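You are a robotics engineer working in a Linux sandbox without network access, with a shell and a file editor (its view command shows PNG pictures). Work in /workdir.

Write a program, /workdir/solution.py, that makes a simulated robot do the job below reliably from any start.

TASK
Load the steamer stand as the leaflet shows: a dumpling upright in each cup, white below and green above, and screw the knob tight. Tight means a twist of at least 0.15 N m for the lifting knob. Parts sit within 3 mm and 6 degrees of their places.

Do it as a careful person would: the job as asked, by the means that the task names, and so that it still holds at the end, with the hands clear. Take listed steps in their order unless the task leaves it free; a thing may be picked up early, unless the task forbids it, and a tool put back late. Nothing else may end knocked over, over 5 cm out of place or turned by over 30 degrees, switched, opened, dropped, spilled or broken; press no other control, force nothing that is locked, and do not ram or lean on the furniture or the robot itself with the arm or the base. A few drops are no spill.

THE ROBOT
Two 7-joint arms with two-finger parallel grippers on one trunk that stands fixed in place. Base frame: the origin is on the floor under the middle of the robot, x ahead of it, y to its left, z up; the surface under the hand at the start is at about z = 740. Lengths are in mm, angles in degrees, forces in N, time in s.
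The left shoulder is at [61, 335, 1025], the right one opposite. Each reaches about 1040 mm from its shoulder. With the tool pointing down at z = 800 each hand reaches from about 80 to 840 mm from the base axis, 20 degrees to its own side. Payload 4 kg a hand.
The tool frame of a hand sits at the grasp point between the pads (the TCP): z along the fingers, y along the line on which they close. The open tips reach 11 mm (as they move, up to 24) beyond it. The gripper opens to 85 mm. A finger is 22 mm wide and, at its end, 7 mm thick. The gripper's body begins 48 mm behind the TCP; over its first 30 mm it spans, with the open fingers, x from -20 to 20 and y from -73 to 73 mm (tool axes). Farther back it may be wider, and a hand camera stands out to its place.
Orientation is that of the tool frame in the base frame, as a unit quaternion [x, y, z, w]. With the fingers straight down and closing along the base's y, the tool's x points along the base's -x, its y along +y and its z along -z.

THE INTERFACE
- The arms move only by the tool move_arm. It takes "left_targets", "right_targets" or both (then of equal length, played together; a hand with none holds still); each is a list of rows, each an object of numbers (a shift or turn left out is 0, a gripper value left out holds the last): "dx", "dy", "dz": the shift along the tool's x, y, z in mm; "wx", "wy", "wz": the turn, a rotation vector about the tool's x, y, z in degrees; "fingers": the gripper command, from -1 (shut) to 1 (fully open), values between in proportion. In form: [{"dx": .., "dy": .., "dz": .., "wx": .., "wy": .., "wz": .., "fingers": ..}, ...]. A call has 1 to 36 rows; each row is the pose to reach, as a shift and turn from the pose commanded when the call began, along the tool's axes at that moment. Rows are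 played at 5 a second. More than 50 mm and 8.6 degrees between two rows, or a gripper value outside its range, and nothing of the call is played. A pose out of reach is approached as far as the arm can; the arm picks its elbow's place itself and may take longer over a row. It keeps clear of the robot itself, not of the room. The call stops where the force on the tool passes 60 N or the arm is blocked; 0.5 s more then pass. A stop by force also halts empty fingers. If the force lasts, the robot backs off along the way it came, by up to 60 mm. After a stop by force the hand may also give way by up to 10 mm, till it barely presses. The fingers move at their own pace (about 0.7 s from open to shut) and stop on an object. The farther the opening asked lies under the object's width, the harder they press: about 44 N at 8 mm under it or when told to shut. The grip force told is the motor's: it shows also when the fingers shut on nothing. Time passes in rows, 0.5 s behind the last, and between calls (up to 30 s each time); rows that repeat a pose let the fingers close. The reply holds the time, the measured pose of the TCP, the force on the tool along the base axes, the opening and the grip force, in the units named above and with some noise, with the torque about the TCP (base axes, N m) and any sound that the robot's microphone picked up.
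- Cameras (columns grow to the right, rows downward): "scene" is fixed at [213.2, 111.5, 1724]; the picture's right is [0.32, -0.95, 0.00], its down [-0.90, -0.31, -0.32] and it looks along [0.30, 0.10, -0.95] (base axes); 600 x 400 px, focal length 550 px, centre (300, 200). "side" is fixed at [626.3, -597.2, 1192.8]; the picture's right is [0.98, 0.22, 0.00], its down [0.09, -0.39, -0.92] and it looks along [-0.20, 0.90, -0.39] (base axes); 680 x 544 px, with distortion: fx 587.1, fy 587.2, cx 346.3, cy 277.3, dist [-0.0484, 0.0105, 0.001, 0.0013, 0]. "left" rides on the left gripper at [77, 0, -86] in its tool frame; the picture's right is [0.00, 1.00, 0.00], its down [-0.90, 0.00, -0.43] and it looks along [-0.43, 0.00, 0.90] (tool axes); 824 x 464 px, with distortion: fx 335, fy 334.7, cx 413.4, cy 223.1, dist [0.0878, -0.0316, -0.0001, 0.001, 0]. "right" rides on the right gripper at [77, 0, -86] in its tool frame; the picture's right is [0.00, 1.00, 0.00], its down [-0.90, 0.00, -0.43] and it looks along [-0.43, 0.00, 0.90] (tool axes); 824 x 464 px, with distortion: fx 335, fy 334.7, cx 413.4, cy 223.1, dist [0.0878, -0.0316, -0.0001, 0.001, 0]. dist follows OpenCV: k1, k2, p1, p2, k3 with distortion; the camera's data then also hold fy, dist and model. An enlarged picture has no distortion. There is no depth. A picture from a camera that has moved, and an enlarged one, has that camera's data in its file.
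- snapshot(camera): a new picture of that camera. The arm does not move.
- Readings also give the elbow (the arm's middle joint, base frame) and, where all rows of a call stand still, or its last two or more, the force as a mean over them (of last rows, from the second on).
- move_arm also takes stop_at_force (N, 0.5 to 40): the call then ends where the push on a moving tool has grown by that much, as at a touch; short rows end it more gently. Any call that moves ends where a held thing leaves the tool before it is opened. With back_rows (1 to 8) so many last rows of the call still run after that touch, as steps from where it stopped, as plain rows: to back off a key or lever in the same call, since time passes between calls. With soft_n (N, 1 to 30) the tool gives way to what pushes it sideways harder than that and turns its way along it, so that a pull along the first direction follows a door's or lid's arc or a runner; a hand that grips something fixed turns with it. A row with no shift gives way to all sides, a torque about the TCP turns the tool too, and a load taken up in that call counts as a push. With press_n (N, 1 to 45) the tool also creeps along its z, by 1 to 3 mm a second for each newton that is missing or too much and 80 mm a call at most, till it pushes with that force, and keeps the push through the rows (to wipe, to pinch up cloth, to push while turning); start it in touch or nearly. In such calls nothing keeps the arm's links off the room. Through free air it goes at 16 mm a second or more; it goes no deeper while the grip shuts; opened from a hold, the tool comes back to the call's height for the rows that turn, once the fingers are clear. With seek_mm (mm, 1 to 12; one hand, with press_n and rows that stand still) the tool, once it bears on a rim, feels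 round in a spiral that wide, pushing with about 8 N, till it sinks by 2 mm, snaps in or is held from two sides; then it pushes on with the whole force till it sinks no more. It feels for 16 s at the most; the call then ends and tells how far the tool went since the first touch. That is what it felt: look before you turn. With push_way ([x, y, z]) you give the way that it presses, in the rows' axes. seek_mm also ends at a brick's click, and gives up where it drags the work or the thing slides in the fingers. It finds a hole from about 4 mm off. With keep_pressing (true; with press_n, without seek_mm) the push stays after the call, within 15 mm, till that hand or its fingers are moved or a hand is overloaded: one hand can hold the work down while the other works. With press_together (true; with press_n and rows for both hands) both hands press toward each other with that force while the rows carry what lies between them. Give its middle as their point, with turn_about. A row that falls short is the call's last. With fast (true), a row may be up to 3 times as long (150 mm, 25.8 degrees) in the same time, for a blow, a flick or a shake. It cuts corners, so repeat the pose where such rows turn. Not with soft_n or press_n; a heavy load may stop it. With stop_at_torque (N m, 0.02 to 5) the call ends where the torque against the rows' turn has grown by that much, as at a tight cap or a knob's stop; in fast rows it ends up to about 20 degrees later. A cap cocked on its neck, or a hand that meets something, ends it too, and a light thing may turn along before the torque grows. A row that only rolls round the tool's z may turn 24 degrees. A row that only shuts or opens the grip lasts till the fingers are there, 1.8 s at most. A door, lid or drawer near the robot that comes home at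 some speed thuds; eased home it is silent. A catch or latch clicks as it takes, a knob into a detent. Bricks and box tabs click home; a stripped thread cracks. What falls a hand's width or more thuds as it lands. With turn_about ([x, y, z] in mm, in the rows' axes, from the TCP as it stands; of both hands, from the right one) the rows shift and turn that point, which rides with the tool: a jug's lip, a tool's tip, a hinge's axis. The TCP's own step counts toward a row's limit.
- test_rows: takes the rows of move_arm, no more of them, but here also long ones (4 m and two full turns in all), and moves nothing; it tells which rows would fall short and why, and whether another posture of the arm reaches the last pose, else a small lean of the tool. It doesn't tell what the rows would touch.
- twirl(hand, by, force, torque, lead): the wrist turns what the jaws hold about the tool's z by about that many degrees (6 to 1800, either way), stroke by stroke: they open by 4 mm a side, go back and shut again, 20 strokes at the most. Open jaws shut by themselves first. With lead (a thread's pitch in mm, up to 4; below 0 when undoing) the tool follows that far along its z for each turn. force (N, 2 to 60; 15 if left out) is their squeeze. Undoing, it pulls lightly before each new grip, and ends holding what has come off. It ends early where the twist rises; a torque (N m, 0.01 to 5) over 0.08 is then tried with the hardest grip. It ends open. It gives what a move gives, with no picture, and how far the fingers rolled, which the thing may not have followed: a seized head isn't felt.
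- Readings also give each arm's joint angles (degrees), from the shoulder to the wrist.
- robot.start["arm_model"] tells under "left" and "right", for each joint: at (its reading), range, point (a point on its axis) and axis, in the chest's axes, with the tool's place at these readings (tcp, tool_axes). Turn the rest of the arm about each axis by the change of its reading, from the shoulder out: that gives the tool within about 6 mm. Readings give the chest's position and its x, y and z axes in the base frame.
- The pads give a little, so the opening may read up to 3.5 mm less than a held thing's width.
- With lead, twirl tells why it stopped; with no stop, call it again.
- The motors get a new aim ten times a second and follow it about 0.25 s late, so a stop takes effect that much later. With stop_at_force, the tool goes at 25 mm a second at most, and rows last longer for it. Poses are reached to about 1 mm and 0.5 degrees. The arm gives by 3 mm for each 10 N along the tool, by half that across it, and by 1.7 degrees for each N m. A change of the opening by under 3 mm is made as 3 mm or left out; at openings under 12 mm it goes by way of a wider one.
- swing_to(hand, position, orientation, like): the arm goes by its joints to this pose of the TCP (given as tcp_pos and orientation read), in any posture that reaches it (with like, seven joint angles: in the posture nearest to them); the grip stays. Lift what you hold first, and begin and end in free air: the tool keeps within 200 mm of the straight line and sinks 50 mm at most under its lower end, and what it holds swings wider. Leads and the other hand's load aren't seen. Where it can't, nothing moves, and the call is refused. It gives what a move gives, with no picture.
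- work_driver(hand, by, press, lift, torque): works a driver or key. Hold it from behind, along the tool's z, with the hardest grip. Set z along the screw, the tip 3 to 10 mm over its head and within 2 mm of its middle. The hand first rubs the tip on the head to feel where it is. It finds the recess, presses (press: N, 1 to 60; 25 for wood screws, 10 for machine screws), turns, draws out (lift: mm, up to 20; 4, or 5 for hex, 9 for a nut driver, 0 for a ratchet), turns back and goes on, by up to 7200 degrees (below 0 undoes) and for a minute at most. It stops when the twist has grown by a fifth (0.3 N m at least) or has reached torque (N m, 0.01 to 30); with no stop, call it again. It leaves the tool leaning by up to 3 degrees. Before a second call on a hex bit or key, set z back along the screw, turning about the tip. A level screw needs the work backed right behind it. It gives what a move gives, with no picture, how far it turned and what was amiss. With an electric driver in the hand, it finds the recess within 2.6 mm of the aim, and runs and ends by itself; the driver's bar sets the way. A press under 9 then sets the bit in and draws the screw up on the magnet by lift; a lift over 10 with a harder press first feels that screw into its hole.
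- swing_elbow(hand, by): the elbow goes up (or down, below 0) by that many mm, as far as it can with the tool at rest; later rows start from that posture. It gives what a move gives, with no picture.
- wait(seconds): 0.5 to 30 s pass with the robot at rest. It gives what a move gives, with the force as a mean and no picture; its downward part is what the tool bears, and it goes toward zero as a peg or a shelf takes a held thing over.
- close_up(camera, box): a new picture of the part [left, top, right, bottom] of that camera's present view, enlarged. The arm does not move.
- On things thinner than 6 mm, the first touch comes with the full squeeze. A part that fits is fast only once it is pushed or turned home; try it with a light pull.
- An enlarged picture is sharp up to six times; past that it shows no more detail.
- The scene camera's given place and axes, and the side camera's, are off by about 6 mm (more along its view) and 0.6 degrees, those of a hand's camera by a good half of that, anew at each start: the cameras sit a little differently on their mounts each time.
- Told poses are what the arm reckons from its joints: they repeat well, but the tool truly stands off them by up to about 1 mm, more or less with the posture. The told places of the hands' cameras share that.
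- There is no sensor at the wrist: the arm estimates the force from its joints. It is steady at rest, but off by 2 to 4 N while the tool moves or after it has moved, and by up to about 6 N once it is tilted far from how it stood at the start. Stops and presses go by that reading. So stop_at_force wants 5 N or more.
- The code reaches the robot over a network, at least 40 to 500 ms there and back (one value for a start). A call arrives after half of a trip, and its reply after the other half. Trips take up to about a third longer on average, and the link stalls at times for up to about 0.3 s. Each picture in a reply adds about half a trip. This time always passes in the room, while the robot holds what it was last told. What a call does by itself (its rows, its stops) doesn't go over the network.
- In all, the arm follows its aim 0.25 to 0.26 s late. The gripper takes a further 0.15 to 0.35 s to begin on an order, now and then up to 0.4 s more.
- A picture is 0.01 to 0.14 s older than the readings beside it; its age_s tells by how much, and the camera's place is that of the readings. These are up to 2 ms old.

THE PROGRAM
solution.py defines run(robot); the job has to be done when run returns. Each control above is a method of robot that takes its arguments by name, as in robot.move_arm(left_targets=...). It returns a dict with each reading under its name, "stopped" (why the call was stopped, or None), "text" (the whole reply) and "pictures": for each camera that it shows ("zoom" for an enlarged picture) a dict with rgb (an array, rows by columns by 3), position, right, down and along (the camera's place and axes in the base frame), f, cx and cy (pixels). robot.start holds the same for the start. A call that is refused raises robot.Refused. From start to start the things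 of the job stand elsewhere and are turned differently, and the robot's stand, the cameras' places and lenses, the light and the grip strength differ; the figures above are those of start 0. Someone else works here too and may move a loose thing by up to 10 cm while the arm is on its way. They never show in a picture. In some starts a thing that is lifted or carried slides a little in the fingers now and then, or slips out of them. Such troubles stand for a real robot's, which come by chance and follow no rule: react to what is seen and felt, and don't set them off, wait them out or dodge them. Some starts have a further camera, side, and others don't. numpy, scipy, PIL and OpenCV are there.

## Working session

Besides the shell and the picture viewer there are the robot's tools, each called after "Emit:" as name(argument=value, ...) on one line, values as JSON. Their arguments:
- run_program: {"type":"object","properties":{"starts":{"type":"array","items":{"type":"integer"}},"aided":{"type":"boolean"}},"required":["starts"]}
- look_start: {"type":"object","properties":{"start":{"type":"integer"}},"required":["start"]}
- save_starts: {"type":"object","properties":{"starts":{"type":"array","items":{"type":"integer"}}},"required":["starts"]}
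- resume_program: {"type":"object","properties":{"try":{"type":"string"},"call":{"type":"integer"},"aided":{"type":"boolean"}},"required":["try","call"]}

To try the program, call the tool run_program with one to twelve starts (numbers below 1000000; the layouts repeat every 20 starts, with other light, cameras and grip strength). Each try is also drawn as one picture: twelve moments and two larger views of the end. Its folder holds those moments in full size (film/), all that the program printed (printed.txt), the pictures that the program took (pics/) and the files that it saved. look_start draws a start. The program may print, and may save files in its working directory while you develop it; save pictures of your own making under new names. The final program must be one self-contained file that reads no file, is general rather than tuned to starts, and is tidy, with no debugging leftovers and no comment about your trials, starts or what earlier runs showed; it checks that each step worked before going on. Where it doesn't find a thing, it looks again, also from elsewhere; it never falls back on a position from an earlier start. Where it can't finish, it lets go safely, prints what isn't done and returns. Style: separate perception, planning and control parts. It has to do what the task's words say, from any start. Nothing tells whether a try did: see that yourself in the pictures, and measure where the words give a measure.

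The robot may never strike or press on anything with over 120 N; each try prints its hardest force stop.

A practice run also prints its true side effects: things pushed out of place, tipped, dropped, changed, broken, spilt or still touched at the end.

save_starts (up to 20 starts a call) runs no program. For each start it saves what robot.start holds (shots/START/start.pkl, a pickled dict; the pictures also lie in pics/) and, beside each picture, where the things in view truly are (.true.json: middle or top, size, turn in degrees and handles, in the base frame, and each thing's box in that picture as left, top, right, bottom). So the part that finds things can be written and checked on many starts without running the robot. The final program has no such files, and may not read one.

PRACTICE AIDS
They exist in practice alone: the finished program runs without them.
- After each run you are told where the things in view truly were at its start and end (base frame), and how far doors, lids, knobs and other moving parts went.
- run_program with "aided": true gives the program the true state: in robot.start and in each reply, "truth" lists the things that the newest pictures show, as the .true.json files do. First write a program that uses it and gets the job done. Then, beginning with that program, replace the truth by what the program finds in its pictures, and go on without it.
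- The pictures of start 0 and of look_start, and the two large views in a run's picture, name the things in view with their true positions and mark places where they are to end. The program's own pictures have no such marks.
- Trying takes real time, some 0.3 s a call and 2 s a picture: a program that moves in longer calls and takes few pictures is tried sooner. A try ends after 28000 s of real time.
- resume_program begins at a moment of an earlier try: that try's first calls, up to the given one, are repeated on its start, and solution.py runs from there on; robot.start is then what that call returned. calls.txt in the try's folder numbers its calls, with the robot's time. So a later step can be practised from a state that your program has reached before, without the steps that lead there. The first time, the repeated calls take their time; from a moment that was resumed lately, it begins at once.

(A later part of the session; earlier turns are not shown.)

View /workdir/pics/m.png

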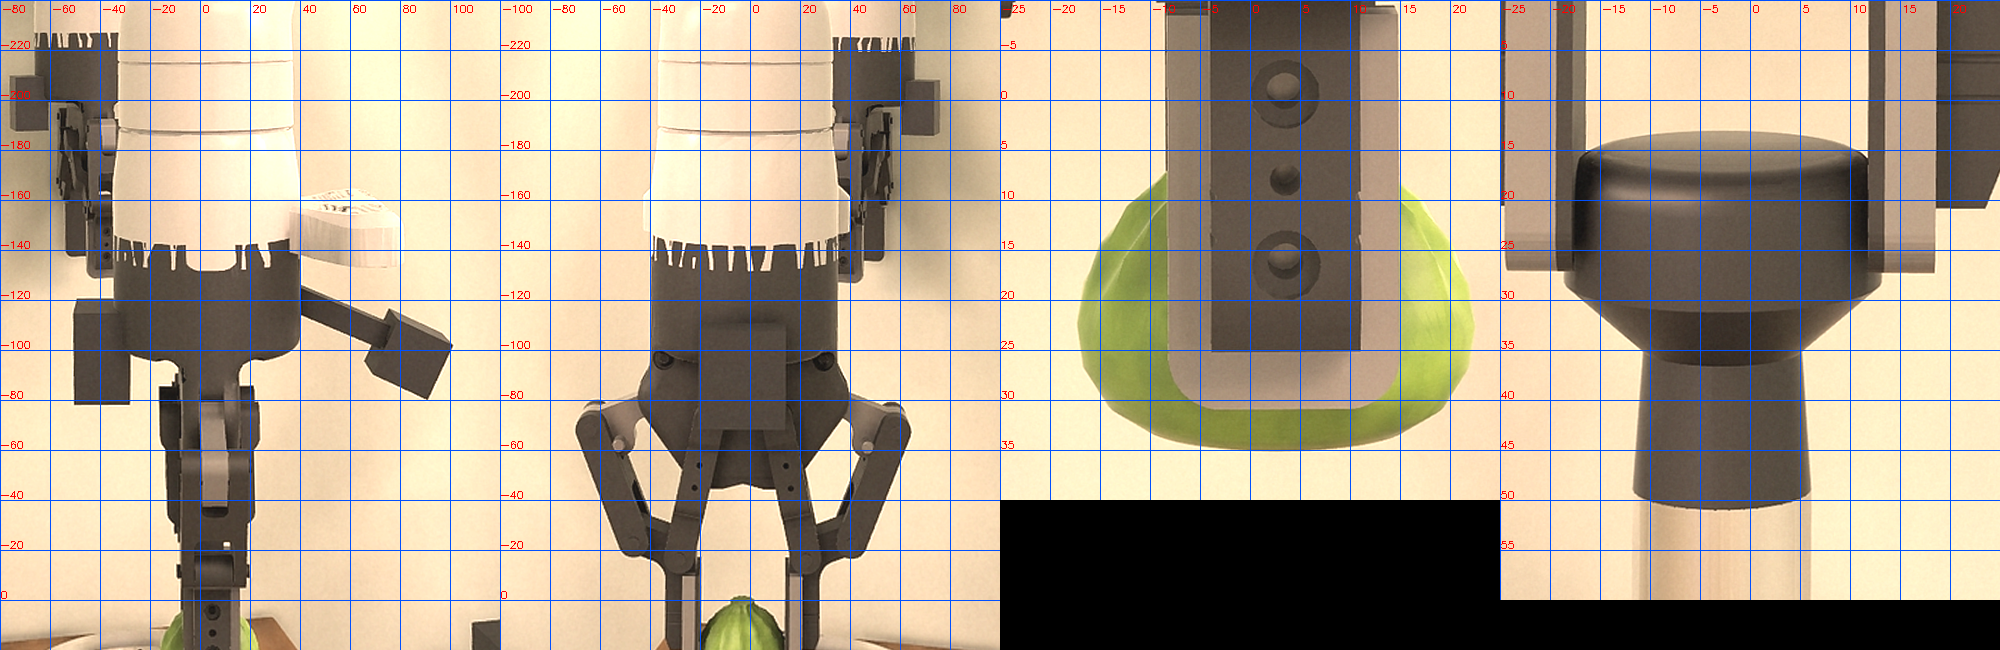

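```bash
mkdir -p /workdir/src; cd /workdir/src; cat > a_model.py <<'E'
"""Load the dumpling steamer stand in the leaflet's order and tighten its knob.

The left arm does the work, guided by its hand camera. Lengths are in mm and
angles in degrees. A pose is a 4 x 4 matrix; a part's pose has its origin in the
middle of the part's underside and its z along the part's axis.
"""
import math
from dataclasses import dataclass

import cv2
import numpy as np
from scipy import ndimage
from scipy.optimize import least_squares
from scipy.spatial.transform import Rotation

# =============================================================================
# Models of the parts and of the hand
# =============================================================================


@dataclass(frozen=True)
class Kind:
    """A sort of part, and how the fingers take it."""
    name: str
    radius: float
    height: float
    pinch_height: float  # of the pinched spot over the part's underside
    pinch_depth: float   # of that spot behind the fingertips
    width: float         # opening that holds the part
    opening: float       # opening that clears the part


STAND = Kind("stand", 62.0, 12.0, 0.0, 0.0, 0.0, 0.0)
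PLATE = Kind("plate", 84.0, 21.0, 16.0, 5.5, 3.3, 15.0)
SHORT_SLEEVE = Kind("short sleeve", 9.5, 21.0, 15.0, 6.0, 19.2, 31.0)
LONG_SLEEVE = Kind("long sleeve", 9.5, 35.0, 27.0, 8.0, 19.2, 31.0)
KNOB = Kind("knob", 16.0, 50.0, 42.5, 6.5, 31.8, 45.0)
WHITE = Kind("white dumpling", 19.5, 30.0, 10.5, 4.0, 34.0, 49.0)
GREEN = Kind("green dumpling", 19.5, 30.0, 10.5, 4.0, 34.0, 49.0)
SLEEVES = (SHORT_SLEEVE, LONG_SLEEVE)
DUMPLINGS = (WHITE, GREEN)

NOMINAL_TABLE = 740.0
BOARD_HEIGHT = 8.0
POST_RADIUS, POST_HEIGHT = 4.0, 106.0
RIM_RADIUS, FLOOR_HEIGHT, HUB_HEIGHT, CUP_HEIGHT = 82.7, 9.0, 12.0, 2.0
THREAD_PITCH = 1.25
CUPS = np.array([(34, 34, CUP_HEIGHT), (-34, -34, CUP_HEIGHT),
                 (34, -34, CUP_HEIGHT), (-34, 34, CUP_HEIGHT)], float)
VENTS = np.array([(a * c - b * s, a * s + b * c, FLOOR_HEIGHT)
                  for c, s in ((1, 0), (0, 1), (-1, 0), (0, -1))
                  for a, b in ((58, 0), (66, -7), (66, 7), (74, -14), (74, 0), (74, 14))], float)

UP = np.array([0.0, 0.0, 1.0])
TOOL_DOWN = np.diag([-1.0, 1.0, -1.0])
FULL_OPENING = 85.0
FINGER_HALF_WIDTH = 11.0
WRIST_LENGTH = 310.0


def pose(position=(0, 0, 0), rotation=np.eye(3)):
    matrix = np.eye(4)
    matrix[:3, :3], matrix[:3, 3] = rotation, position
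    return matrix


def carry(matrix, points):
    """Express points, given in a pose's own axes, in the pose's parent frame."""
    return np.asarray(points, float) @ matrix[:3, :3].T + matrix[:3, 3]


def shifted(matrix, shift):
    return pose(matrix[:3, 3] + shift, matrix[:3, :3])


def at_height(matrix, z):
    return shifted(matrix, (z - matrix[2, 3]) * UP)


def turn(vector):
    return Rotation.from_rotvec(vector, degrees=True).as_matrix()


def unit(vector):
    return vector / np.linalg.norm(vector, axis=-1, keepdims=True)


def heading(angle):
    return np.array([math.cos(math.radians(angle)), math.sin(math.radians(angle)), 0.0])


def bearing(vector):
    return math.degrees(math.atan2(vector[1], vector[0]))


def wrap(angle, period=360.0):
    return (angle + period / 2) % period - period / 2


def tilt(matrix):
    return math.degrees(math.acos(np.clip(matrix[2, 2], -1.0, 1.0)))


def levelling(axis):
    """The least rotation that brings an axis upright."""
    return Rotation.align_vectors([UP], [axis])[0].as_matrix()


def apart(a, b):
    """Horizontal distance between two poses."""
    return float(np.linalg.norm(a[:2, 3] - b[:2, 3]))


def tool_pose(position, yaw, pitch=0.0, roll=0.0):
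    """Fingers down; a positive pitch swings the hand camera over the fingertips."""
    lean = Rotation.from_euler("ZYX", [yaw, pitch, roll], degrees=True).as_matrix()
    return pose(position, lean @ TOOL_DOWN)


def tool_angles(tool):
    return Rotation.from_matrix(tool[:3, :3] @ TOOL_DOWN).as_euler("ZYX", degrees=True)


def tip_reach(opening):
    """How far the fingertips stand beyond the TCP; they swing on a linkage."""
    return math.sqrt(57.15 ** 2 - (opening / 2 - 5.0) ** 2) - 33.0


def hand_boxes(opening):
    """Boxes (x, y and z ranges in the tool frame) that together cover the hand."""
    tip, gap = tip_reach(opening), opening / 2
    finger = [((-11, 11), (gap, gap + 7), (tip - 37, tip - 3)),
              ((-7, 7), (gap, gap + 7), (tip - 3, tip)),
              ((-8, 8), (gap + 7, gap + 13), (tip - 37, tip - 7)),
              ((-14, 14), (gap, gap + 18), (tip - 48, tip - 35)),
              ((-14, 14), (gap + 18, gap + 35), (tip - 62, tip - 40)),
              ((-18, 18), (30, 63 + gap / 4), (-80, tip - 62))]
    other = [(x, (-y[1], -y[0]), z) for x, y, z in finger]
    body = [((-20, 20), (-30, 30), (-95, -48)),
            ((-54, -30), (-17, 17), (-120, -78)),
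            ((60, 98), (-13, 13), (-116, -80)),
            ((-38, 38), (-38, 38), (-135, -95)),
            ((-38, 80), (-43, 43), (-165, -135)),
            ((-48, 48), (-48, 48), (-WRIST_LENGTH, -165))]
    return finger + other + body


E
cat > c_plan.py <<'E'
# =============================================================================
# Planning
# =============================================================================


class World:
    """What is known about the table: where things stand and what to keep off."""

    def __init__(self):
        self.table = NOMINAL_TABLE
        self.wall = math.inf
        self.clutter = None
        self.stand = None
        self.loose = []
        self.fitted = []

    def parts(self, kind):
        return [part for part in self.loose if part.kind is kind]

    def fit(self, part):
        self.forget(part)
        self.fitted.append(part)

    def forget(self, part):
        self.loose = [other for other in self.loose if other is not part]
        self.fitted = [other for other in self.fitted if other is not part]

    def move_stand(self, position):
        shift = np.append(position[:2] - self.stand[:2, 3], 0.0)
        self.stand = shifted(self.stand, shift)
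        for part in self.fitted:
            part.pose = shifted(part.pose, shift)

    def seat_height(self):
        """Height of the top of the column of sleeves and hubs on the post."""
        column = [HUB_HEIGHT if part.kind is PLATE else part.kind.height
                  for part in self.fitted if part.kind is PLATE or part.kind in SLEEVES]
        return self.table + STAND.height + sum(column)

    def top_plate(self):
        return next((part for part in reversed(self.fitted) if part.kind is PLATE), None)

    def obstacles(self, but=None):
        """Upright rings (x, y, inner radius, outer radius, top) round all things but one."""
        x, y = self.stand[:2, 3]
        rings = [(x, y, 0.0, STAND.radius, self.table + STAND.height),
                 (x, y, 0.0, POST_RADIUS, self.table + POST_HEIGHT)]
        for part in self.loose + self.fitted:
            if part is but:
                continue
            kind, (x, y, z) = part.kind, part.middle
            lean = math.sin(math.radians(tilt(part.pose)))
            radius = kind.radius + lean * max(kind.height / 2 - kind.radius / 2, 0.0)
            top = z + kind.height / 2 * abs(part.pose[2, 2]) + lean * kind.radius
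            rings.append((x, y, RIM_RADIUS - 1.5 if kind is PLATE else 0.0, radius, top))
        return np.array(rings)


class Planner:
    """Chooses hand poses that the arm reaches and that keep the hand off other things."""

    REACH = (272.0, 700.0)
    WRIST_TURN = 145.0
    ROOMY = 12.0
    PITCHES = (0, 10, -10, 20, -20, 30, -30)
    YAWS = np.arange(0.0, 360.0, 15.0)

    def __init__(self, world, shoulder):
        self.world, self.shoulder = world, shoulder
        self._points = {}

    @property
    def travel_height(self):
        """Height at which fingertips and loads pass over everything."""
        return self.world.table + POST_HEIGHT + 14.0

    def hand_points(self, opening):
        if opening not in self._points:
            clouds = []
            for box in hand_boxes(opening):
                step = 5.0 if box[2][1] > -20 else 9.0 if box[2][1] > -90 else 30.0
                axes = [np.linspace(a, b, math.ceil((b - a) / step) + 1) for a, b in box]
                cloud = np.stack(np.meshgrid(*axes), -1).reshape(-1, 3)
                skin = np.any((cloud == cloud.min(0)) | (cloud == cloud.max(0)), axis=1)
                clouds.append(cloud[skin])
            self._points[opening] = np.vstack(clouds)
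        return self._points[opening]

    def wrist_offset(self, tool):
        return tool[:3, 3] - WRIST_LENGTH * tool[:3, 2] - self.shoulder

    def wrist_turn(self, tool):
        """The last joint's angle off the middle of its range, with the elbow up."""
        return wrap(bearing(self.wrist_offset(tool)) + 180.0 - tool_angles(tool)[0])

    def strain(self, tool):
        """By how much a pose lies outside the arm's comfortable range; 0 inside."""
        distance = np.linalg.norm(self.wrist_offset(tool))
        return (max(self.REACH[0] - distance, distance - self.REACH[1], 0.0)
                + max(abs(self.wrist_turn(tool)) - self.WRIST_TURN, 0.0))

    def clearance(self, tool, opening, rings):
        points = carry(tool, self.hand_points(opening))
        gap = self.world.wall - points[:, 1].max()
        points = points[points[:, 2] < self.travel_height]
        if not len(points):
            return gap
        radial = np.linalg.norm(points[:, None, :2] - rings[:, :2], axis=2)
        across = np.maximum(radial - rings[:, 3], np.where(rings[:, 2] > 0, rings[:, 2] - radial, -99))
        above = points[:, 2:] - rings[:, 4]
        outside = np.hypot(np.maximum(across, 0), np.maximum(above, 0))
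        gap = min(gap, (outside + np.minimum(np.maximum(across, above), 0)).min())
        if self.world.clutter is not None:
            gap = min(gap, self.world.clutter.clearance(points))
        return gap

    def cost(self, tool, opening, rings):
        """Cost of coming straight down to a pose from the travel height."""
        strain = max(self.strain(tool), self.strain(at_height(tool, self.travel_height + 50.0)))
        if strain > 40.0:
            return 1000.0 + strain
        gap = self.clearance(tool, opening, rings)
        return (3.0 * strain + max(self.ROOMY - gap, 0.0) + 10.0 * max(3.0 - gap, 0.0)
                + abs(self.wrist_turn(tool)) / 100.0)

    @staticmethod
    def pinch(kind, spot, yaw, pitch):
        """The tool pose whose pads meet at a spot."""
        tool = tool_pose(spot, yaw, pitch)
        return shifted(tool, -tool[:3, 2] * (tip_reach(kind.width) - kind.pinch_depth))

    def lowest(self, tool, opening):
        return carry(tool, self.hand_points(opening))[:, 2].min()

    def best_yaw(self, kind, spot, pitch, rings):
        return min((self.cost(self.pinch(kind, spot, yaw, pitch), kind.opening, rings), yaw)
                   for yaw in self.YAWS)

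    def grasp(self, part, goal):
        """Yaw and pitch for taking an upright round part that is to stand at a goal."""
        kind, rings = part.kind, self.world.obstacles(but=part)
        options = []
        for pitch in self.PITCHES:
            penalty = 0.3 * abs(pitch) + (2.0 if pitch < 0 else 0.0)
            if options and penalty > min(options)[0]:
                break
            take, yaw = self.best_yaw(kind, carry(part.pose, kind.pinch_height * UP), pitch, rings)
            put, _ = self.best_yaw(kind, goal + kind.pinch_height * UP, pitch, rings)
            options.append((take + put + penalty, yaw, pitch))
        return min(options)

    def setting(self, part, held, goal):
        """The tool pose that stands a held round part upright at a goal."""
        rings = self.world.obstacles(but=part)
        options = [pose(goal, turn(yaw * UP)) @ self.uprighted(held) for yaw in self.YAWS]
        return min(options, key=lambda tool: self.cost(tool, part.kind.opening, rings))

    @staticmethod
    def uprighted(held):
        """The tool's pose, at yaw 0, as seen from the held part when that stands upright."""
        tool = np.linalg.inv(held)
        return pose(rotation=turn(-tool_angles(tool)[0] * UP)) @ tool

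    def rim_pinch(self, plate, side, flipped):
        """The tool pose that pinches a plate's rim; side is an angle in the plate's own axes."""
        spot = RIM_RADIUS * heading(side) + PLATE.pinch_height * UP
        return plate @ self.pinch(PLATE, spot, side + (90.0 if flipped else -90.0), 0.0)

    def plate_grasp(self, part, goals):
        rings = self.world.obstacles(but=part)
        options = []
        for side in np.arange(0.0, 360.0, 22.5):
            for flipped in (False, True):
                take = self.cost(self.rim_pinch(part.pose, side, flipped), PLATE.opening, rings)
                put = min(self.cost(self.rim_pinch(goal, side, flipped), PLATE.opening, rings)
                          + self.plate_swing(part.pose, goal) for goal in goals)
                options.append((take + put, side, flipped))
        return min(options)

    @staticmethod
    def plate_swing(start, goal):
        return abs(wrap(bearing(goal[:3, 0]) - bearing(start[:3, 0]))) / 60.0

    def plate_setting(self, part, held, goals):
        rings = self.world.obstacles(but=part)
        return min(goals, key=lambda goal: self.plate_swing(part.pose, goal)
                   + self.cost(goal @ np.linalg.inv(held), PLATE.opening, rings))

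    def roomy(self, tool, lean, sweep):
        """The nearest pose at which the hand may turn freely with a load of a given sweep."""
        margin = WRIST_LENGTH * math.sin(math.radians(lean))
        offset = (tool[:3, 3] - self.shoulder) * (1, 1, 0)
        radius = np.linalg.norm(offset)
        wanted = np.clip(radius, min(260.0 + margin, 460.0), max(660.0 - margin, 460.0))
        tool = shifted(tool, offset * (wanted / radius - 1))
        limit = self.world.wall - max(sweep, 60.0 + margin) - 15.0
        return shifted(tool, (0, min(limit - tool[1, 3], 0.0), 0))

    def route(self, start, goal, height, sweep):
        """Poses that lead up, across at no less than a height, and down to a goal."""
        first = at_height(start, max(start[2, 3], height))
        last = at_height(goal, max(goal[2, 3], height))
        swing = Rotation.from_matrix(start[:3, :3].T @ goal[:3, :3]).magnitude()
        if swing < math.radians(6):
            return [first, last, goal]
        lean = 180.0 - min(tilt(start), tilt(goal))
        return [first, self.roomy(first, lean, sweep), self.roomy(last, lean, sweep), last, goal]


E
cat > d_control.py <<'E'
# =============================================================================
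# Control
# =============================================================================


class Arm:
    """One arm, moved by absolute tool poses."""

    MAX_ROWS, MAX_TURN, ROW_TURN = 35, 160.0, 8.0

    def __init__(self, robot, side):
        self.robot, self.side, self.reply = robot, side, robot.start
        joint = robot.start["arm_model"][side]["point"][1]
        self.shoulder = np.add(robot.start["chest position"], joint)
        self.aim = self.pose

    def reading(self, name):
        return self.reply[f"{self.side}_{name}"]

    @property
    def pose(self):
        return pose(self.reading("tcp_pos"), Rotation.from_quat(self.reading("orientation")).as_matrix())

    @property
    def width(self):
        return self.reading("width")

    @property
    def squeeze(self):
        return self.reading("grasp_force")

    def _coordinates(self, tool):
        """Position and angles of a pose, with the yaw unwound to suit the last joint's range."""
        angles = tool_angles(tool)
        middle = bearing(tool[:3, 3] - WRIST_LENGTH * tool[:3, 2] - self.shoulder) - 180.0
        angles[0] = middle + wrap(angles[0] - middle)
        return np.r_[tool[:3, 3], angles]

    def _present_coordinates(self):
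        """As _coordinates, with the yaw unwound by the last joint's actual reading."""
        here = self._coordinates(self.aim)
        joint = self.reading("joint angles")[6] * (1 if self.side == "left" else -1)
        wound = bearing(self.aim[:3, 3] - self.shoulder) - 180.0 - joint
        here[3] = wound + wrap(here[3] - wound)
        return here

    def _send(self, rows, **options):
        self.reply = self.robot.move_arm(**{f"{self.side}_targets": rows}, **options)
        return self.reply["stopped"]

    def _play(self, points, **options):
        rows = []
        for point in points:
            step = np.linalg.inv(self.aim) @ tool_pose(point[:3], *point[3:])
            values = np.r_[step[:3, 3], Rotation.from_matrix(step[:3, :3]).as_rotvec(degrees=True)]
            rows.append(dict(zip(("dx", "dy", "dz", "wx", "wy", "wz"), values.tolist())))
        stopped = self._send(rows, **options)
        self.aim = tool_pose(points[-1][:3], *points[-1][3:])
        error = self.pose[:3, 3] - self.aim[:3, 3]
        if stopped or np.linalg.norm(error) > 4.0:
            self.aim = self.pose
        else:
            self.aim = shifted(self.aim, 0.15 * error)
        return stopped

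    def move(self, *poses, step=40.0, **options):
        """Go along straight lines through poses; tell why the arm stopped early, if it did."""
        origin = here = self._present_coordinates()
        points = []
        for target in map(self._coordinates, poses):
            change = target - here
            rows = max(np.linalg.norm(change[:3]) / step, np.abs(change[3:]).sum() / self.ROW_TURN)
            if rows > 0.01 or not points:
                shares = np.linspace(0, 1, max(math.ceil(rows), 1) + 1)[1:]
                if rows > 0.5 and step > 10:
                    shares = np.r_[shares[0] / 3, shares[:-1], 1 - shares[0] / 3, 1.0]
                points += [here + change * share for share in shares]
                here = target
        while points:
            count = 1
            while (count < min(len(points), self.MAX_ROWS)
                   and np.abs(points[count] - origin)[3:].sum() < self.MAX_TURN):
                count += 1
            batch, points = points[:count], points[count:]
            stopped = self._play(batch if points else batch + batch[-1:], **options)
            if stopped:
                return stopped
            origin = batch[-1]
        return None

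    def feel(self, target, step=3.0, force=6.0):
        """Creep to a pose; tell whether something was touched on the way."""
        return self.move(target, step=step, stop_at_force=force) is not None

    def grip(self, opening):
        command = float(np.clip(2 * opening / FULL_OPENING - 1, -1, 1))
        for _ in range(3):
            if not self._send([{"fingers": command}] * 2):
                break
        self.reply = self.robot.wait(seconds=0.5)

    def twirl(self, angle, torque):
        self.reply = self.robot.twirl(hand=self.side, by=angle, force=15, torque=torque, lead=THREAD_PITCH)
        self.aim = self.pose
        return self.reply["stopped"]


E
```

```text
(no output)
```

```bash
cd /workdir/src; cat > x_aided.py <<'E'
import pickle
class Part:
    def __init__(self, kind, where):
        self.kind, self.pose = kind, where
    @property
    def middle(self):
        return carry(self.pose, self.kind.height / 2 * UP)
NAMES={'steamer plate':PLATE,'short sleeve':SHORT_SLEEVE,'long sleeve':LONG_SLEEVE,'lifting knob':KNOB,'white potato dumpling':WHITE,'green potato dumpling':GREEN}
class Job:
    def __init__(s,robot):
        s.robot=robot; s.arm=Arm(robot,'left'); s.other=Arm(robot,'right'); s.world=World(); s.plan=Planner(s.world,s.arm.shoulder); s.log=[]; s.truth=[]; s.seen={}
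    def look(s,tag,zoom=None,k=3):
        if zoom is None: r=s.robot.snapshot(camera='left')
        else:
            T=s.arm.pose; c=carry(np.linalg.inv(T),zoom)-[77,0,-86]
            al=c@[-.43,0,.903]; u=413+335*c[1]/al; v=223+335*(c@[-.903,0,-.43])/al
            u=float(np.clip(u,412/k,824-412/k)); v=float(np.clip(v,232/k,464-232/k))
            r=s.robot.close_up(camera='left',box=[u-412/k,v-232/k,u+412/k,v+232/k])
        p=dict(list(r['pictures'].values())[0]); p['rgb']=cv2.imencode('.png',p['rgb'])[1]
        s.truth=r['truth']
        s.log.append(dict(tag=tag,pic=p,truth=r['truth'],state={k:v for k,v in s.arm.reply.items() if k not in('pictures','truth','text','arm_model')}))
    def parts(s):
        out=[]
        for t in s.truth:
            if t['name'] in NAMES:
                k=NAMES[t['name']]; p=Part(k,pose(np.array(t['centre'])-UP*k.height/2,turn(UP*t['yaw']))); p.tilt=t['tilt']
                if t['tilt']==0: p.pose[2,3]=t['foot_top_z'][0]
                out.append(p)
        return out
    def near(s,kind,where):
        c=[p for p in s.parts() if p.kind is kind]
        return min(c,key=lambda p:np.linalg.norm(p.pose[:3,3]-where[:3,3])) if c else None
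    def stand(s):
        for t in s.truth:
            if t['name']=='steamer stand':
                if np.linalg.norm(np.array(t['centre'][:2])-s.world.stand[:2,3])>2: print('!! STAND MOVED',t['centre'],s.arm.reply['time_s'])
                s.world.move_stand(np.array(t['centre']))
    def note(s,what,st):
        if st: print('!! STOP',what,s.arm.reply['time_s'],st[:90],s.arm.width,s.arm.squeeze,[ (k,v) for k,v in s.arm.reply.items() if 'sound' in k or 'hear' in k])
    def go(s,goal,hang=24.,sweep=100.,step=45.):
        for i in range(2):
            st=s.arm.move(*s.plan.route(s.arm.aim,goal,s.plan.travel_height+hang,sweep),step=step); s.note('go',st)
            if not st: break
        e=s.arm.pose[:3,3]-goal[:3,3]
        if np.linalg.norm(e)>2.5: print('!! OFF',e,s.arm.reply['text'])
    def pick(s,part,goal):
        kind=part.kind
        for tries in range(4):
            if kind is PLATE:
                c,side,fl=s.plan.plate_grasp(part,goal); g=lambda: s.plan.rim_pinch(part.pose,side,fl); ch=(side,fl)
            else:
                c,yaw,pitch=s.plan.grasp(part,goal); g=lambda: s.plan.pinch(kind,carry(part.pose,UP*kind.pinch_height),yaw,pitch); ch=(yaw,pitch)
            print(kind.name,'grasp',round(c,1),ch,np.round(part.pose[:3,3]))
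            s.arm.grip(kind.opening)
            s.go(at_height(g(),s.plan.travel_height+24))
            s.look('hover '+kind.name)
            if kind is not PLATE: s.look('hoverzoom '+kind.name,part.middle)
            n=s.near(kind,part.pose)
            if n is None: print('!! not seen'); return None
            d=apart(n.pose,part.pose)
            if kind is PLATE: n.pose=n.pose@pose(rotation=turn(UP*90*round(wrap(bearing(part.pose[:3,0])-bearing(n.pose[:3,0]))/90)))
            part.pose=n.pose
            if n.tilt>10: print('!! TILTED',n.tilt); return None
            if d>5: print('!! MOVED at hover',d,np.round(n.pose[:3,3])); continue
            G=g()
            s.note('down',s.arm.move(shifted(G,UP*12),step=30)); s.note('down2',s.arm.move(G,step=6))
            s.look('open '+kind.name)
            n=s.near(kind,part.pose)
            if n is None or apart(n.pose,part.pose)>5:
                print('!! MOVED at grasp',n and np.round(n.pose[:3,3])); s.arm.move(at_height(G,884)); 
                if n: part.pose=n.pose
                continue
            s.arm.grip(kind.width if kind in DUMPLINGS else 0)
            w0=s.arm.width,s.arm.squeeze
            held0=np.linalg.inv(s.arm.pose)@part.pose
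            s.note('lift',s.arm.move(shifted(G,UP*16),step=6))
            s.note('lift',s.arm.move(shifted(G,UP*(s.plan.travel_height-part.pose[2,3])),step=30))
            held=s.inhand('lifted',part,held0,w0)
            if held is not None: return held
            if part.tilt>10: return None
    def inhand(s,tag,part,held0,w0=None):
        kind=part.kind; exp=s.arm.pose@held0
        s.look(tag+' '+kind.name,None if kind is PLATE else carry(exp,UP*kind.height/2),2.5)
        n=s.near(kind,exp)
        if n is None: print('!! LOST unseen',tag,s.arm.width,s.arm.squeeze); part.tilt=99; return None
        if kind is PLATE: n.pose=n.pose@pose(rotation=turn(UP*90*round(wrap(bearing(exp[:3,0])-bearing(n.pose[:3,0]))/90)))
        d=n.pose[:3,3]-exp[:3,3]; part.pose=n.pose; part.tilt=n.tilt
        print('  ',tag,np.round(d@s.arm.pose[:3,:3],1),'tilt',n.tilt,w0,s.arm.width,s.arm.squeeze,'!!' if np.linalg.norm(d)>(5 if kind is PLATE else 2.2) or n.tilt>3 else '')
        if np.linalg.norm(d)>20: print('!! LOST',tag,np.round(n.pose[:3,3]),n.tilt); return None
        return np.linalg.inv(s.arm.pose)@n.pose
    def thread(s,part):
        kind=part.kind; w=s.world
        for tries in range(3):
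            seat=lambda: np.r_[w.stand[:2,3],w.seat_height()]
            goals=lambda: [pose(seat(),turn(UP*a)) for a in (0,90,180,270)]
            held=s.pick(part,goals() if kind is PLATE else seat())
            if held is None: return False
            if kind is PLATE: goal=s.plan.plate_setting(part,held,goals()); T=goal@np.linalg.inv(held)
            else: T=s.plan.setting(part,held,seat())
            up=s.plan.travel_height-w.seat_height()
            hang=T[2,3]-w.seat_height()
            old=w.stand.copy()
            if kind is PLATE:
                back=unit((seat()-T[:3,3])*[1,1,0])*150
                V=s.plan.roomy(shifted(T,UP*up+back),0,170)
                s.go(V,hang,170,30); s.look('standview'); s.stand()
            s.go(shifted(T,UP*up),hang,170 if kind is PLATE else 100,30)
            if kind is not PLATE: s.look('overpost '+kind.name); s.stand()
            h2=s.inhand('carried',part,held)
            if h2 is None:
                if part.tilt>10: return False
                continue
            T=shifted(T,w.stand[:3,3]-old[:3,3])
            T=shifted(T,T[:3,:3]@(held[:3,3]-h2[:3,3]))
            s.arm.move(shifted(T,UP*(up-8)))
            end=shifted(T,-UP*3)
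            if kind is KNOB: end=shifted(T,UP*2)
            if kind is SHORT_SLEEVE:
                while s.plan.clearance(end,kind.width,w.obstacles(but=part)[1:2])<2: end=shifted(end,UP)
            t=s.arm.feel(end)
            print('   felt',t,'left',round(s.arm.pose[2,3]-T[2,3],1))
            if kind is KNOB: w.fit(part); return True
            if s.arm.pose[2,3]-T[2,3]>up-20: print('!! JAM'); return False
            s.arm.grip(kind.opening)
            s.arm.move(at_height(s.arm.aim,s.plan.travel_height+24),step=30)
            s.look('placed '+kind.name); part.pose=s.near(kind,pose(seat())).pose
            print('   placed',np.round(part.pose[:3,3]-seat(),1),round(bearing(part.pose[:3,0])))
            w.fit(part); return True
    def cup(s,kind,i):
        w=s.world
        part=min(w.parts(kind),key=lambda p:apart(p.pose,w.stand))
        for tries in range(3):
            plate=w.top_plate(); goal=carry(plate.pose,CUPS[i])
            held=s.pick(part,goal)
            if held is None: return False
            T=s.plan.setting(part,held,goal); hang=T[2,3]-goal[2]
            s.go(at_height(T,s.plan.travel_height+hang),hang,100,30)
            s.look('overcup '+kind.name); s.stand()
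            h2=s.inhand('carried',part,held)
            if h2 is None:
                if part.tilt>10: return False
                continue
            T=shifted(T,T[:3,:3]@(held[:3,3]-h2[:3,3])+carry(plate.pose,CUPS[i])-goal)
            T=shifted(T,UP*max(.7,plate.pose[2,3]+FLOOR_HEIGHT+1-s.plan.lowest(T,kind.width)))
            s.note('cupdown',s.arm.move(shifted(T,UP*10),step=25)); s.note('cupdown',s.arm.move(T,step=5))
            s.arm.grip(kind.opening-3)
            s.arm.move(at_height(s.arm.aim,s.plan.travel_height+44),step=30)
            s.look('placed '+kind.name); n=s.near(kind,pose(goal)); part.pose=n.pose
            print('   placed',np.round(part.pose[:3,3]-goal,1),n.tilt,'yaw',round(tool_angles(T)[0]))
            w.fit(part); return True
    def run(s):
        w=s.world
        s.truth=s.robot.start['truth']
        if s.other.pose[1,3]>-400: s.other.move(tool_pose([380,-430,1080],-50))
        st=[t for t in s.truth if t['name']=='steamer stand'][0]['centre']
        w.stand=pose([st[0],st[1],740]); w.wall=515 if st[1]<200 else 615
        def merge():
            for p in s.parts():
                if not any(q.kind is p.kind and apart(p.pose,q.pose)<15 for q in w.loose): w.loose.append(p)
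        for back in (190,380,570,730):
            s.go(tool_pose([420,w.wall-back+77,955],-270)); s.look('scan'); merge(); s.stand()
        print(len(w.loose),'things')
        plates=sorted(w.parts(PLATE),key=lambda p:-p.pose[1,3])
        c=plates[1].pose[:3,3]
        for yaw,pitch,h in ((-270,0,150),(-270,25,130),(-180,-10,150),(-180,25,190),(-90,25,130),(-90,0,150)):
            T=tool_pose(c+UP*h,yaw,pitch)
            cam=carry(T,[77,0,-86]); d=T[:3,:3]@np.array([-.25,0,.97]); hit=cam+d*(749-cam[2])/d[2]
            s.go(shifted(T,(c-hit)*[1,1,0])); s.look('calib'); s.look('calibzoom',c,1.5)
        steps=[lambda:s.thread(w.parts(SHORT_SLEEVE)[0]),lambda:s.thread(plates[0])]+[lambda i=i:s.cup(WHITE,i) for i in range(4)]
        steps+=[lambda:s.thread(w.parts(LONG_SLEEVE)[0]),lambda:s.thread(plates[1])]+[lambda i=i:s.cup(GREEN,i) for i in range(4)]+[lambda:s.thread(w.parts(KNOB)[0])]
        for f in steps:
            if not f(): print('!! FAILED'); s.go(at_height(s.arm.aim,950)); s.look('failed'); return
        print('ALL PLACED')
def run(robot):
    j=Job(robot)
    try: j.run()
    finally: pickle.dump(j.log,open('log.pkl','wb'))
    print('.'*3000)
E
cat a_model.py c_plan.py d_control.py x_aided.py > ../solution.py
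```

```text
(no output)
```

Emit:
run_program(starts=[4], aided=true)

```text
start 4: the program ran to its end; ended at 140 s after 85 calls; force stops 0; side effects: pressed on wallx+ with the arm or base; picture: runs/009_start4/film.png
truly, at the start (base frame, mm): steamer stand middle [535.0, 165.0, 793.0], turned -90.0 degrees; short sleeve middle [361.0, 158.0, 758.0], turned -95.0 degrees; steamer plate middle [411.0, 391.0, 751.0], turned -103.0 degrees; white potato dumpling middle [573.0, 470.0, 763.0], turned -90.0 degrees; white potato dumpling middle [573.0, 414.0, 763.0], turned -53.0 degrees; white potato dumpling middle [572.0, 358.0, 763.0], turned -16.0 degrees; white potato dumpling middle [572.0, 302.0, 763.0], turned 21.0 degrees; long sleeve middle [356.0, 100.0, 765.0], turned -95.0 degrees; steamer plate middle [400.0, -91.0, 751.0], turned -90.0 degrees; green potato dumpling middle [585.0, 17.0, 763.0], turned -99.0 degrees; green potato dumpling middle [577.0, -38.0, 763.0], turned -62.0 degrees; green potato dumpling middle [568.0, -94.0, 763.0], turned -25.0 degrees; green potato dumpling middle [559.0, -149.0, 763.0], turned 12.0 degrees; lifting knob middle [350.0, 43.0, 773.0], turned -95.0 degrees; peg board middle [356.0, 100.0, 750.0], turned -95.0 degrees; green dumpling board middle [572.0, -66.0, 744.0], turned -99.0 degrees
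truly, at the end (base frame, mm): steamer stand middle [535.0, 165.0, 793.0], turned -90.0 degrees; short sleeve middle [361.0, 158.0, 758.0], turned -95.0 degrees; steamer plate middle [411.0, 391.0, 751.0], turned -103.0 degrees; white potato dumpling middle [573.0, 470.0, 763.0], turned -90.0 degrees; white potato dumpling middle [573.0, 414.0, 763.0], turned -53.0 degrees; white potato dumpling middle [572.0, 358.0, 763.0], turned -16.0 degrees; white potato dumpling middle [572.0, 302.0, 763.0], turned 21.0 degrees; long sleeve middle [356.0, 100.0, 765.0], turned -95.0 degrees; steamer plate middle [400.0, -91.0, 751.0], turned -90.0 degrees; green potato dumpling middle [585.0, 17.0, 763.0], turned -99.0 degrees; green potato dumpling middle [577.0, -38.0, 763.0], turned -62.0 degrees; green potato dumpling middle [568.0, -94.0, 763.0], turned -25.0 degrees; green potato dumpling middle [559.0, -149.0, 763.0], turned 12.0 degrees; lifting knob middle [350.0, 43.0, 773.0], turned -95.0 degrees; peg board middle [356.0, 100.0, 750.0], turned -95.0 degrees; ribbed tin middle [410.0, -440.0, 764.0], turned -90.0 degrees
.........................................................................................................................................................................................................................................................................................................................................................................................................................................................................................................................................................................................................................................................................................................................................................................................................................................................................................................................................................................................................................................................................................................................................................................................................................................................................................................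..........................................................................................................................................................................................................................................................................................................................................................................................................................................................................................................................................................................................................................................................................................................................................................................................................................................................................................................................................................................................................................................................................................................................................................................................................................................................................................
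```

```bash
cd /workdir; cut -c1-200 runs/009_start4/printed.txt
```

```text
13 things
short sleeve grasp 15.0 (np.float64(90.0), 30) [361. 158. 748.]
!! STOP go 60.7 stopped in row 10 (left hand): the arm was blocked (upper arm on something outside); the c 31.6 0.0 []
!! STOP go 62.3 stopped in row 5 (left hand): the arm was blocked (upper arm on something outside); the co 31.6 0.1 []
!! OFF [ 29.5        -24.68228616   1.8       ] time_s: 62.3
left_tcp_pos: [390.5, 142.3, 885.8]
left_orientation: [-0.675, 0.692, -0.183, -0.178]
left_contact_force: [0.4, -0.2, -1.1]
left_wrist_torque: [-0.14, 0.14, 0.03]
left_width: 31.6
left_grasp_force: 0.1
left_joint angles: [-32.5, 32.6, -52.8, 123.0, -6.9, 28.4, 83.6]
left_elbow: [243.9, 456.2, 1382.0]
right_tcp_pos: [379.8, -430.6, 1079.1]
right_orientation: [0.423, 0.906, 0.003, 0.0]
right_contact_force: [1.5, 0.5, -0.7]
right_wrist_torque: [0.0, 0.31, -0.02]
right_width: 85.2
right_grasp_force: 0.0
right_joint angles: [6.0, 3.0, 25.4, 97.5, -1.6, 79.7, 149.7]
right_elbow: [85.0, -333.0, 1445.1]
left joints allow a turn about the tool's z of: [170.0, -310.0]
the left upper arm leant on something, up to 20 N
chest position: [0.3, -0.3, 1024.9]
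chest axes: [[1.0, 0.0, -0.0002], [0.0, 1.0, 0.0005], [0.0002, -0.0005, 1.0]]
hardest press of base, trunk or arm so far: 66 N
stops so far: 2
stopped in row 5 (left hand): the arm was blocked (upper arm on something outside); the commanded pose is now the measured one
!! STOP down 65.2 stopped in row 4 (left hand): the arm was blocked (upper arm on something outside); the co 31.6 0.2 []
!! STOP down2 68.8 stopped in row 11 (left hand): the arm was blocked (upper arm on something outside); the c 31.6 0.0 []
!! STOP lift 74.4 stopped in row 5 (left hand): the arm was blocked (upper arm on something outside); the co 0.0 21.3 []
!! STOP lift 75.8 stopped in row 4 (left hand): the arm was blocked (upper arm on something outside); the co 0.0 21.6 []
   lifted [-11.  -11.4  21.2] tilt 0 (0.0, 21.9) 0.0 21.6 !!
!! LOST lifted [361. 158. 748.] 0
short sleeve grasp 15.0 (np.float64(90.0), 30) [361. 158. 748.]
!! STOP go 82.2 stopped in row 7 (left hand): the arm was blocked (upper arm on something outside); the co 30.8 0.1 []
!! STOP down 86.9 stopped in row 4 (left hand): the arm was blocked (upper arm on something outside); the co 30.8 0.1 []
!! STOP down2 90.4 stopped in row 10 (left hand): the arm was blocked (upper arm on something outside); the c 30.8 0.1 []
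!! STOP lift 96.2 stopped in row 6 (left hand): the arm was blocked (upper arm on something outside); the co 0.0 21.5 []
   lifted [-24.9  -3.4  68.8] tilt 0 (0.0, 22.0) 0.0 21.6 !!
!! LOST lifted [361. 158. 748.] 0
short sleeve grasp 15.0 (np.float64(90.0), 30) [361. 158. 748.]
!! STOP down 106.2 stopped in row 5 (left hand): the arm was blocked (upper arm on something outside); the co 30.8 0.0 []
!! STOP down2 109.5 stopped in row 9 (left hand): the arm was blocked; the commanded pose is now the measured  30.8 0.1 []
!! STOP lift 115.3 stopped in row 5 (left hand): the arm was blocked (upper arm on something outside); the co 0.0 21.7 []
   lifted [-28.4  -2.8  76.7] tilt 0 (0.0, 22.1) 0.0 22.2 !!
!! LOST lifted [361. 158. 748.] 0
short sleeve grasp 15.0 (np.float64(90.0), 30) [361. 158. 748.]
!! STOP down 125.7 stopped in row 5 (left hand): the arm was blocked; the commanded pose is now the measured  30.8 0.1 []
!! STOP down2 128.8 stopped in row 8 (left hand): the arm was blocked (upper arm on something outside); the co 30.8 0.1 []
!! STOP lift 134.6 stopped in row 4 (left hand): the arm was blocked (upper arm on something outside); the co 0.0 21.9 []
   lifted [-34.9  -2.4  87.4] tilt 0 (0.0, 21.5) 0.0 21.8 !!
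!! LOST lifted [361. 158. 748.] 0
!! FAILED
........................................................................................................................................................................................................
```

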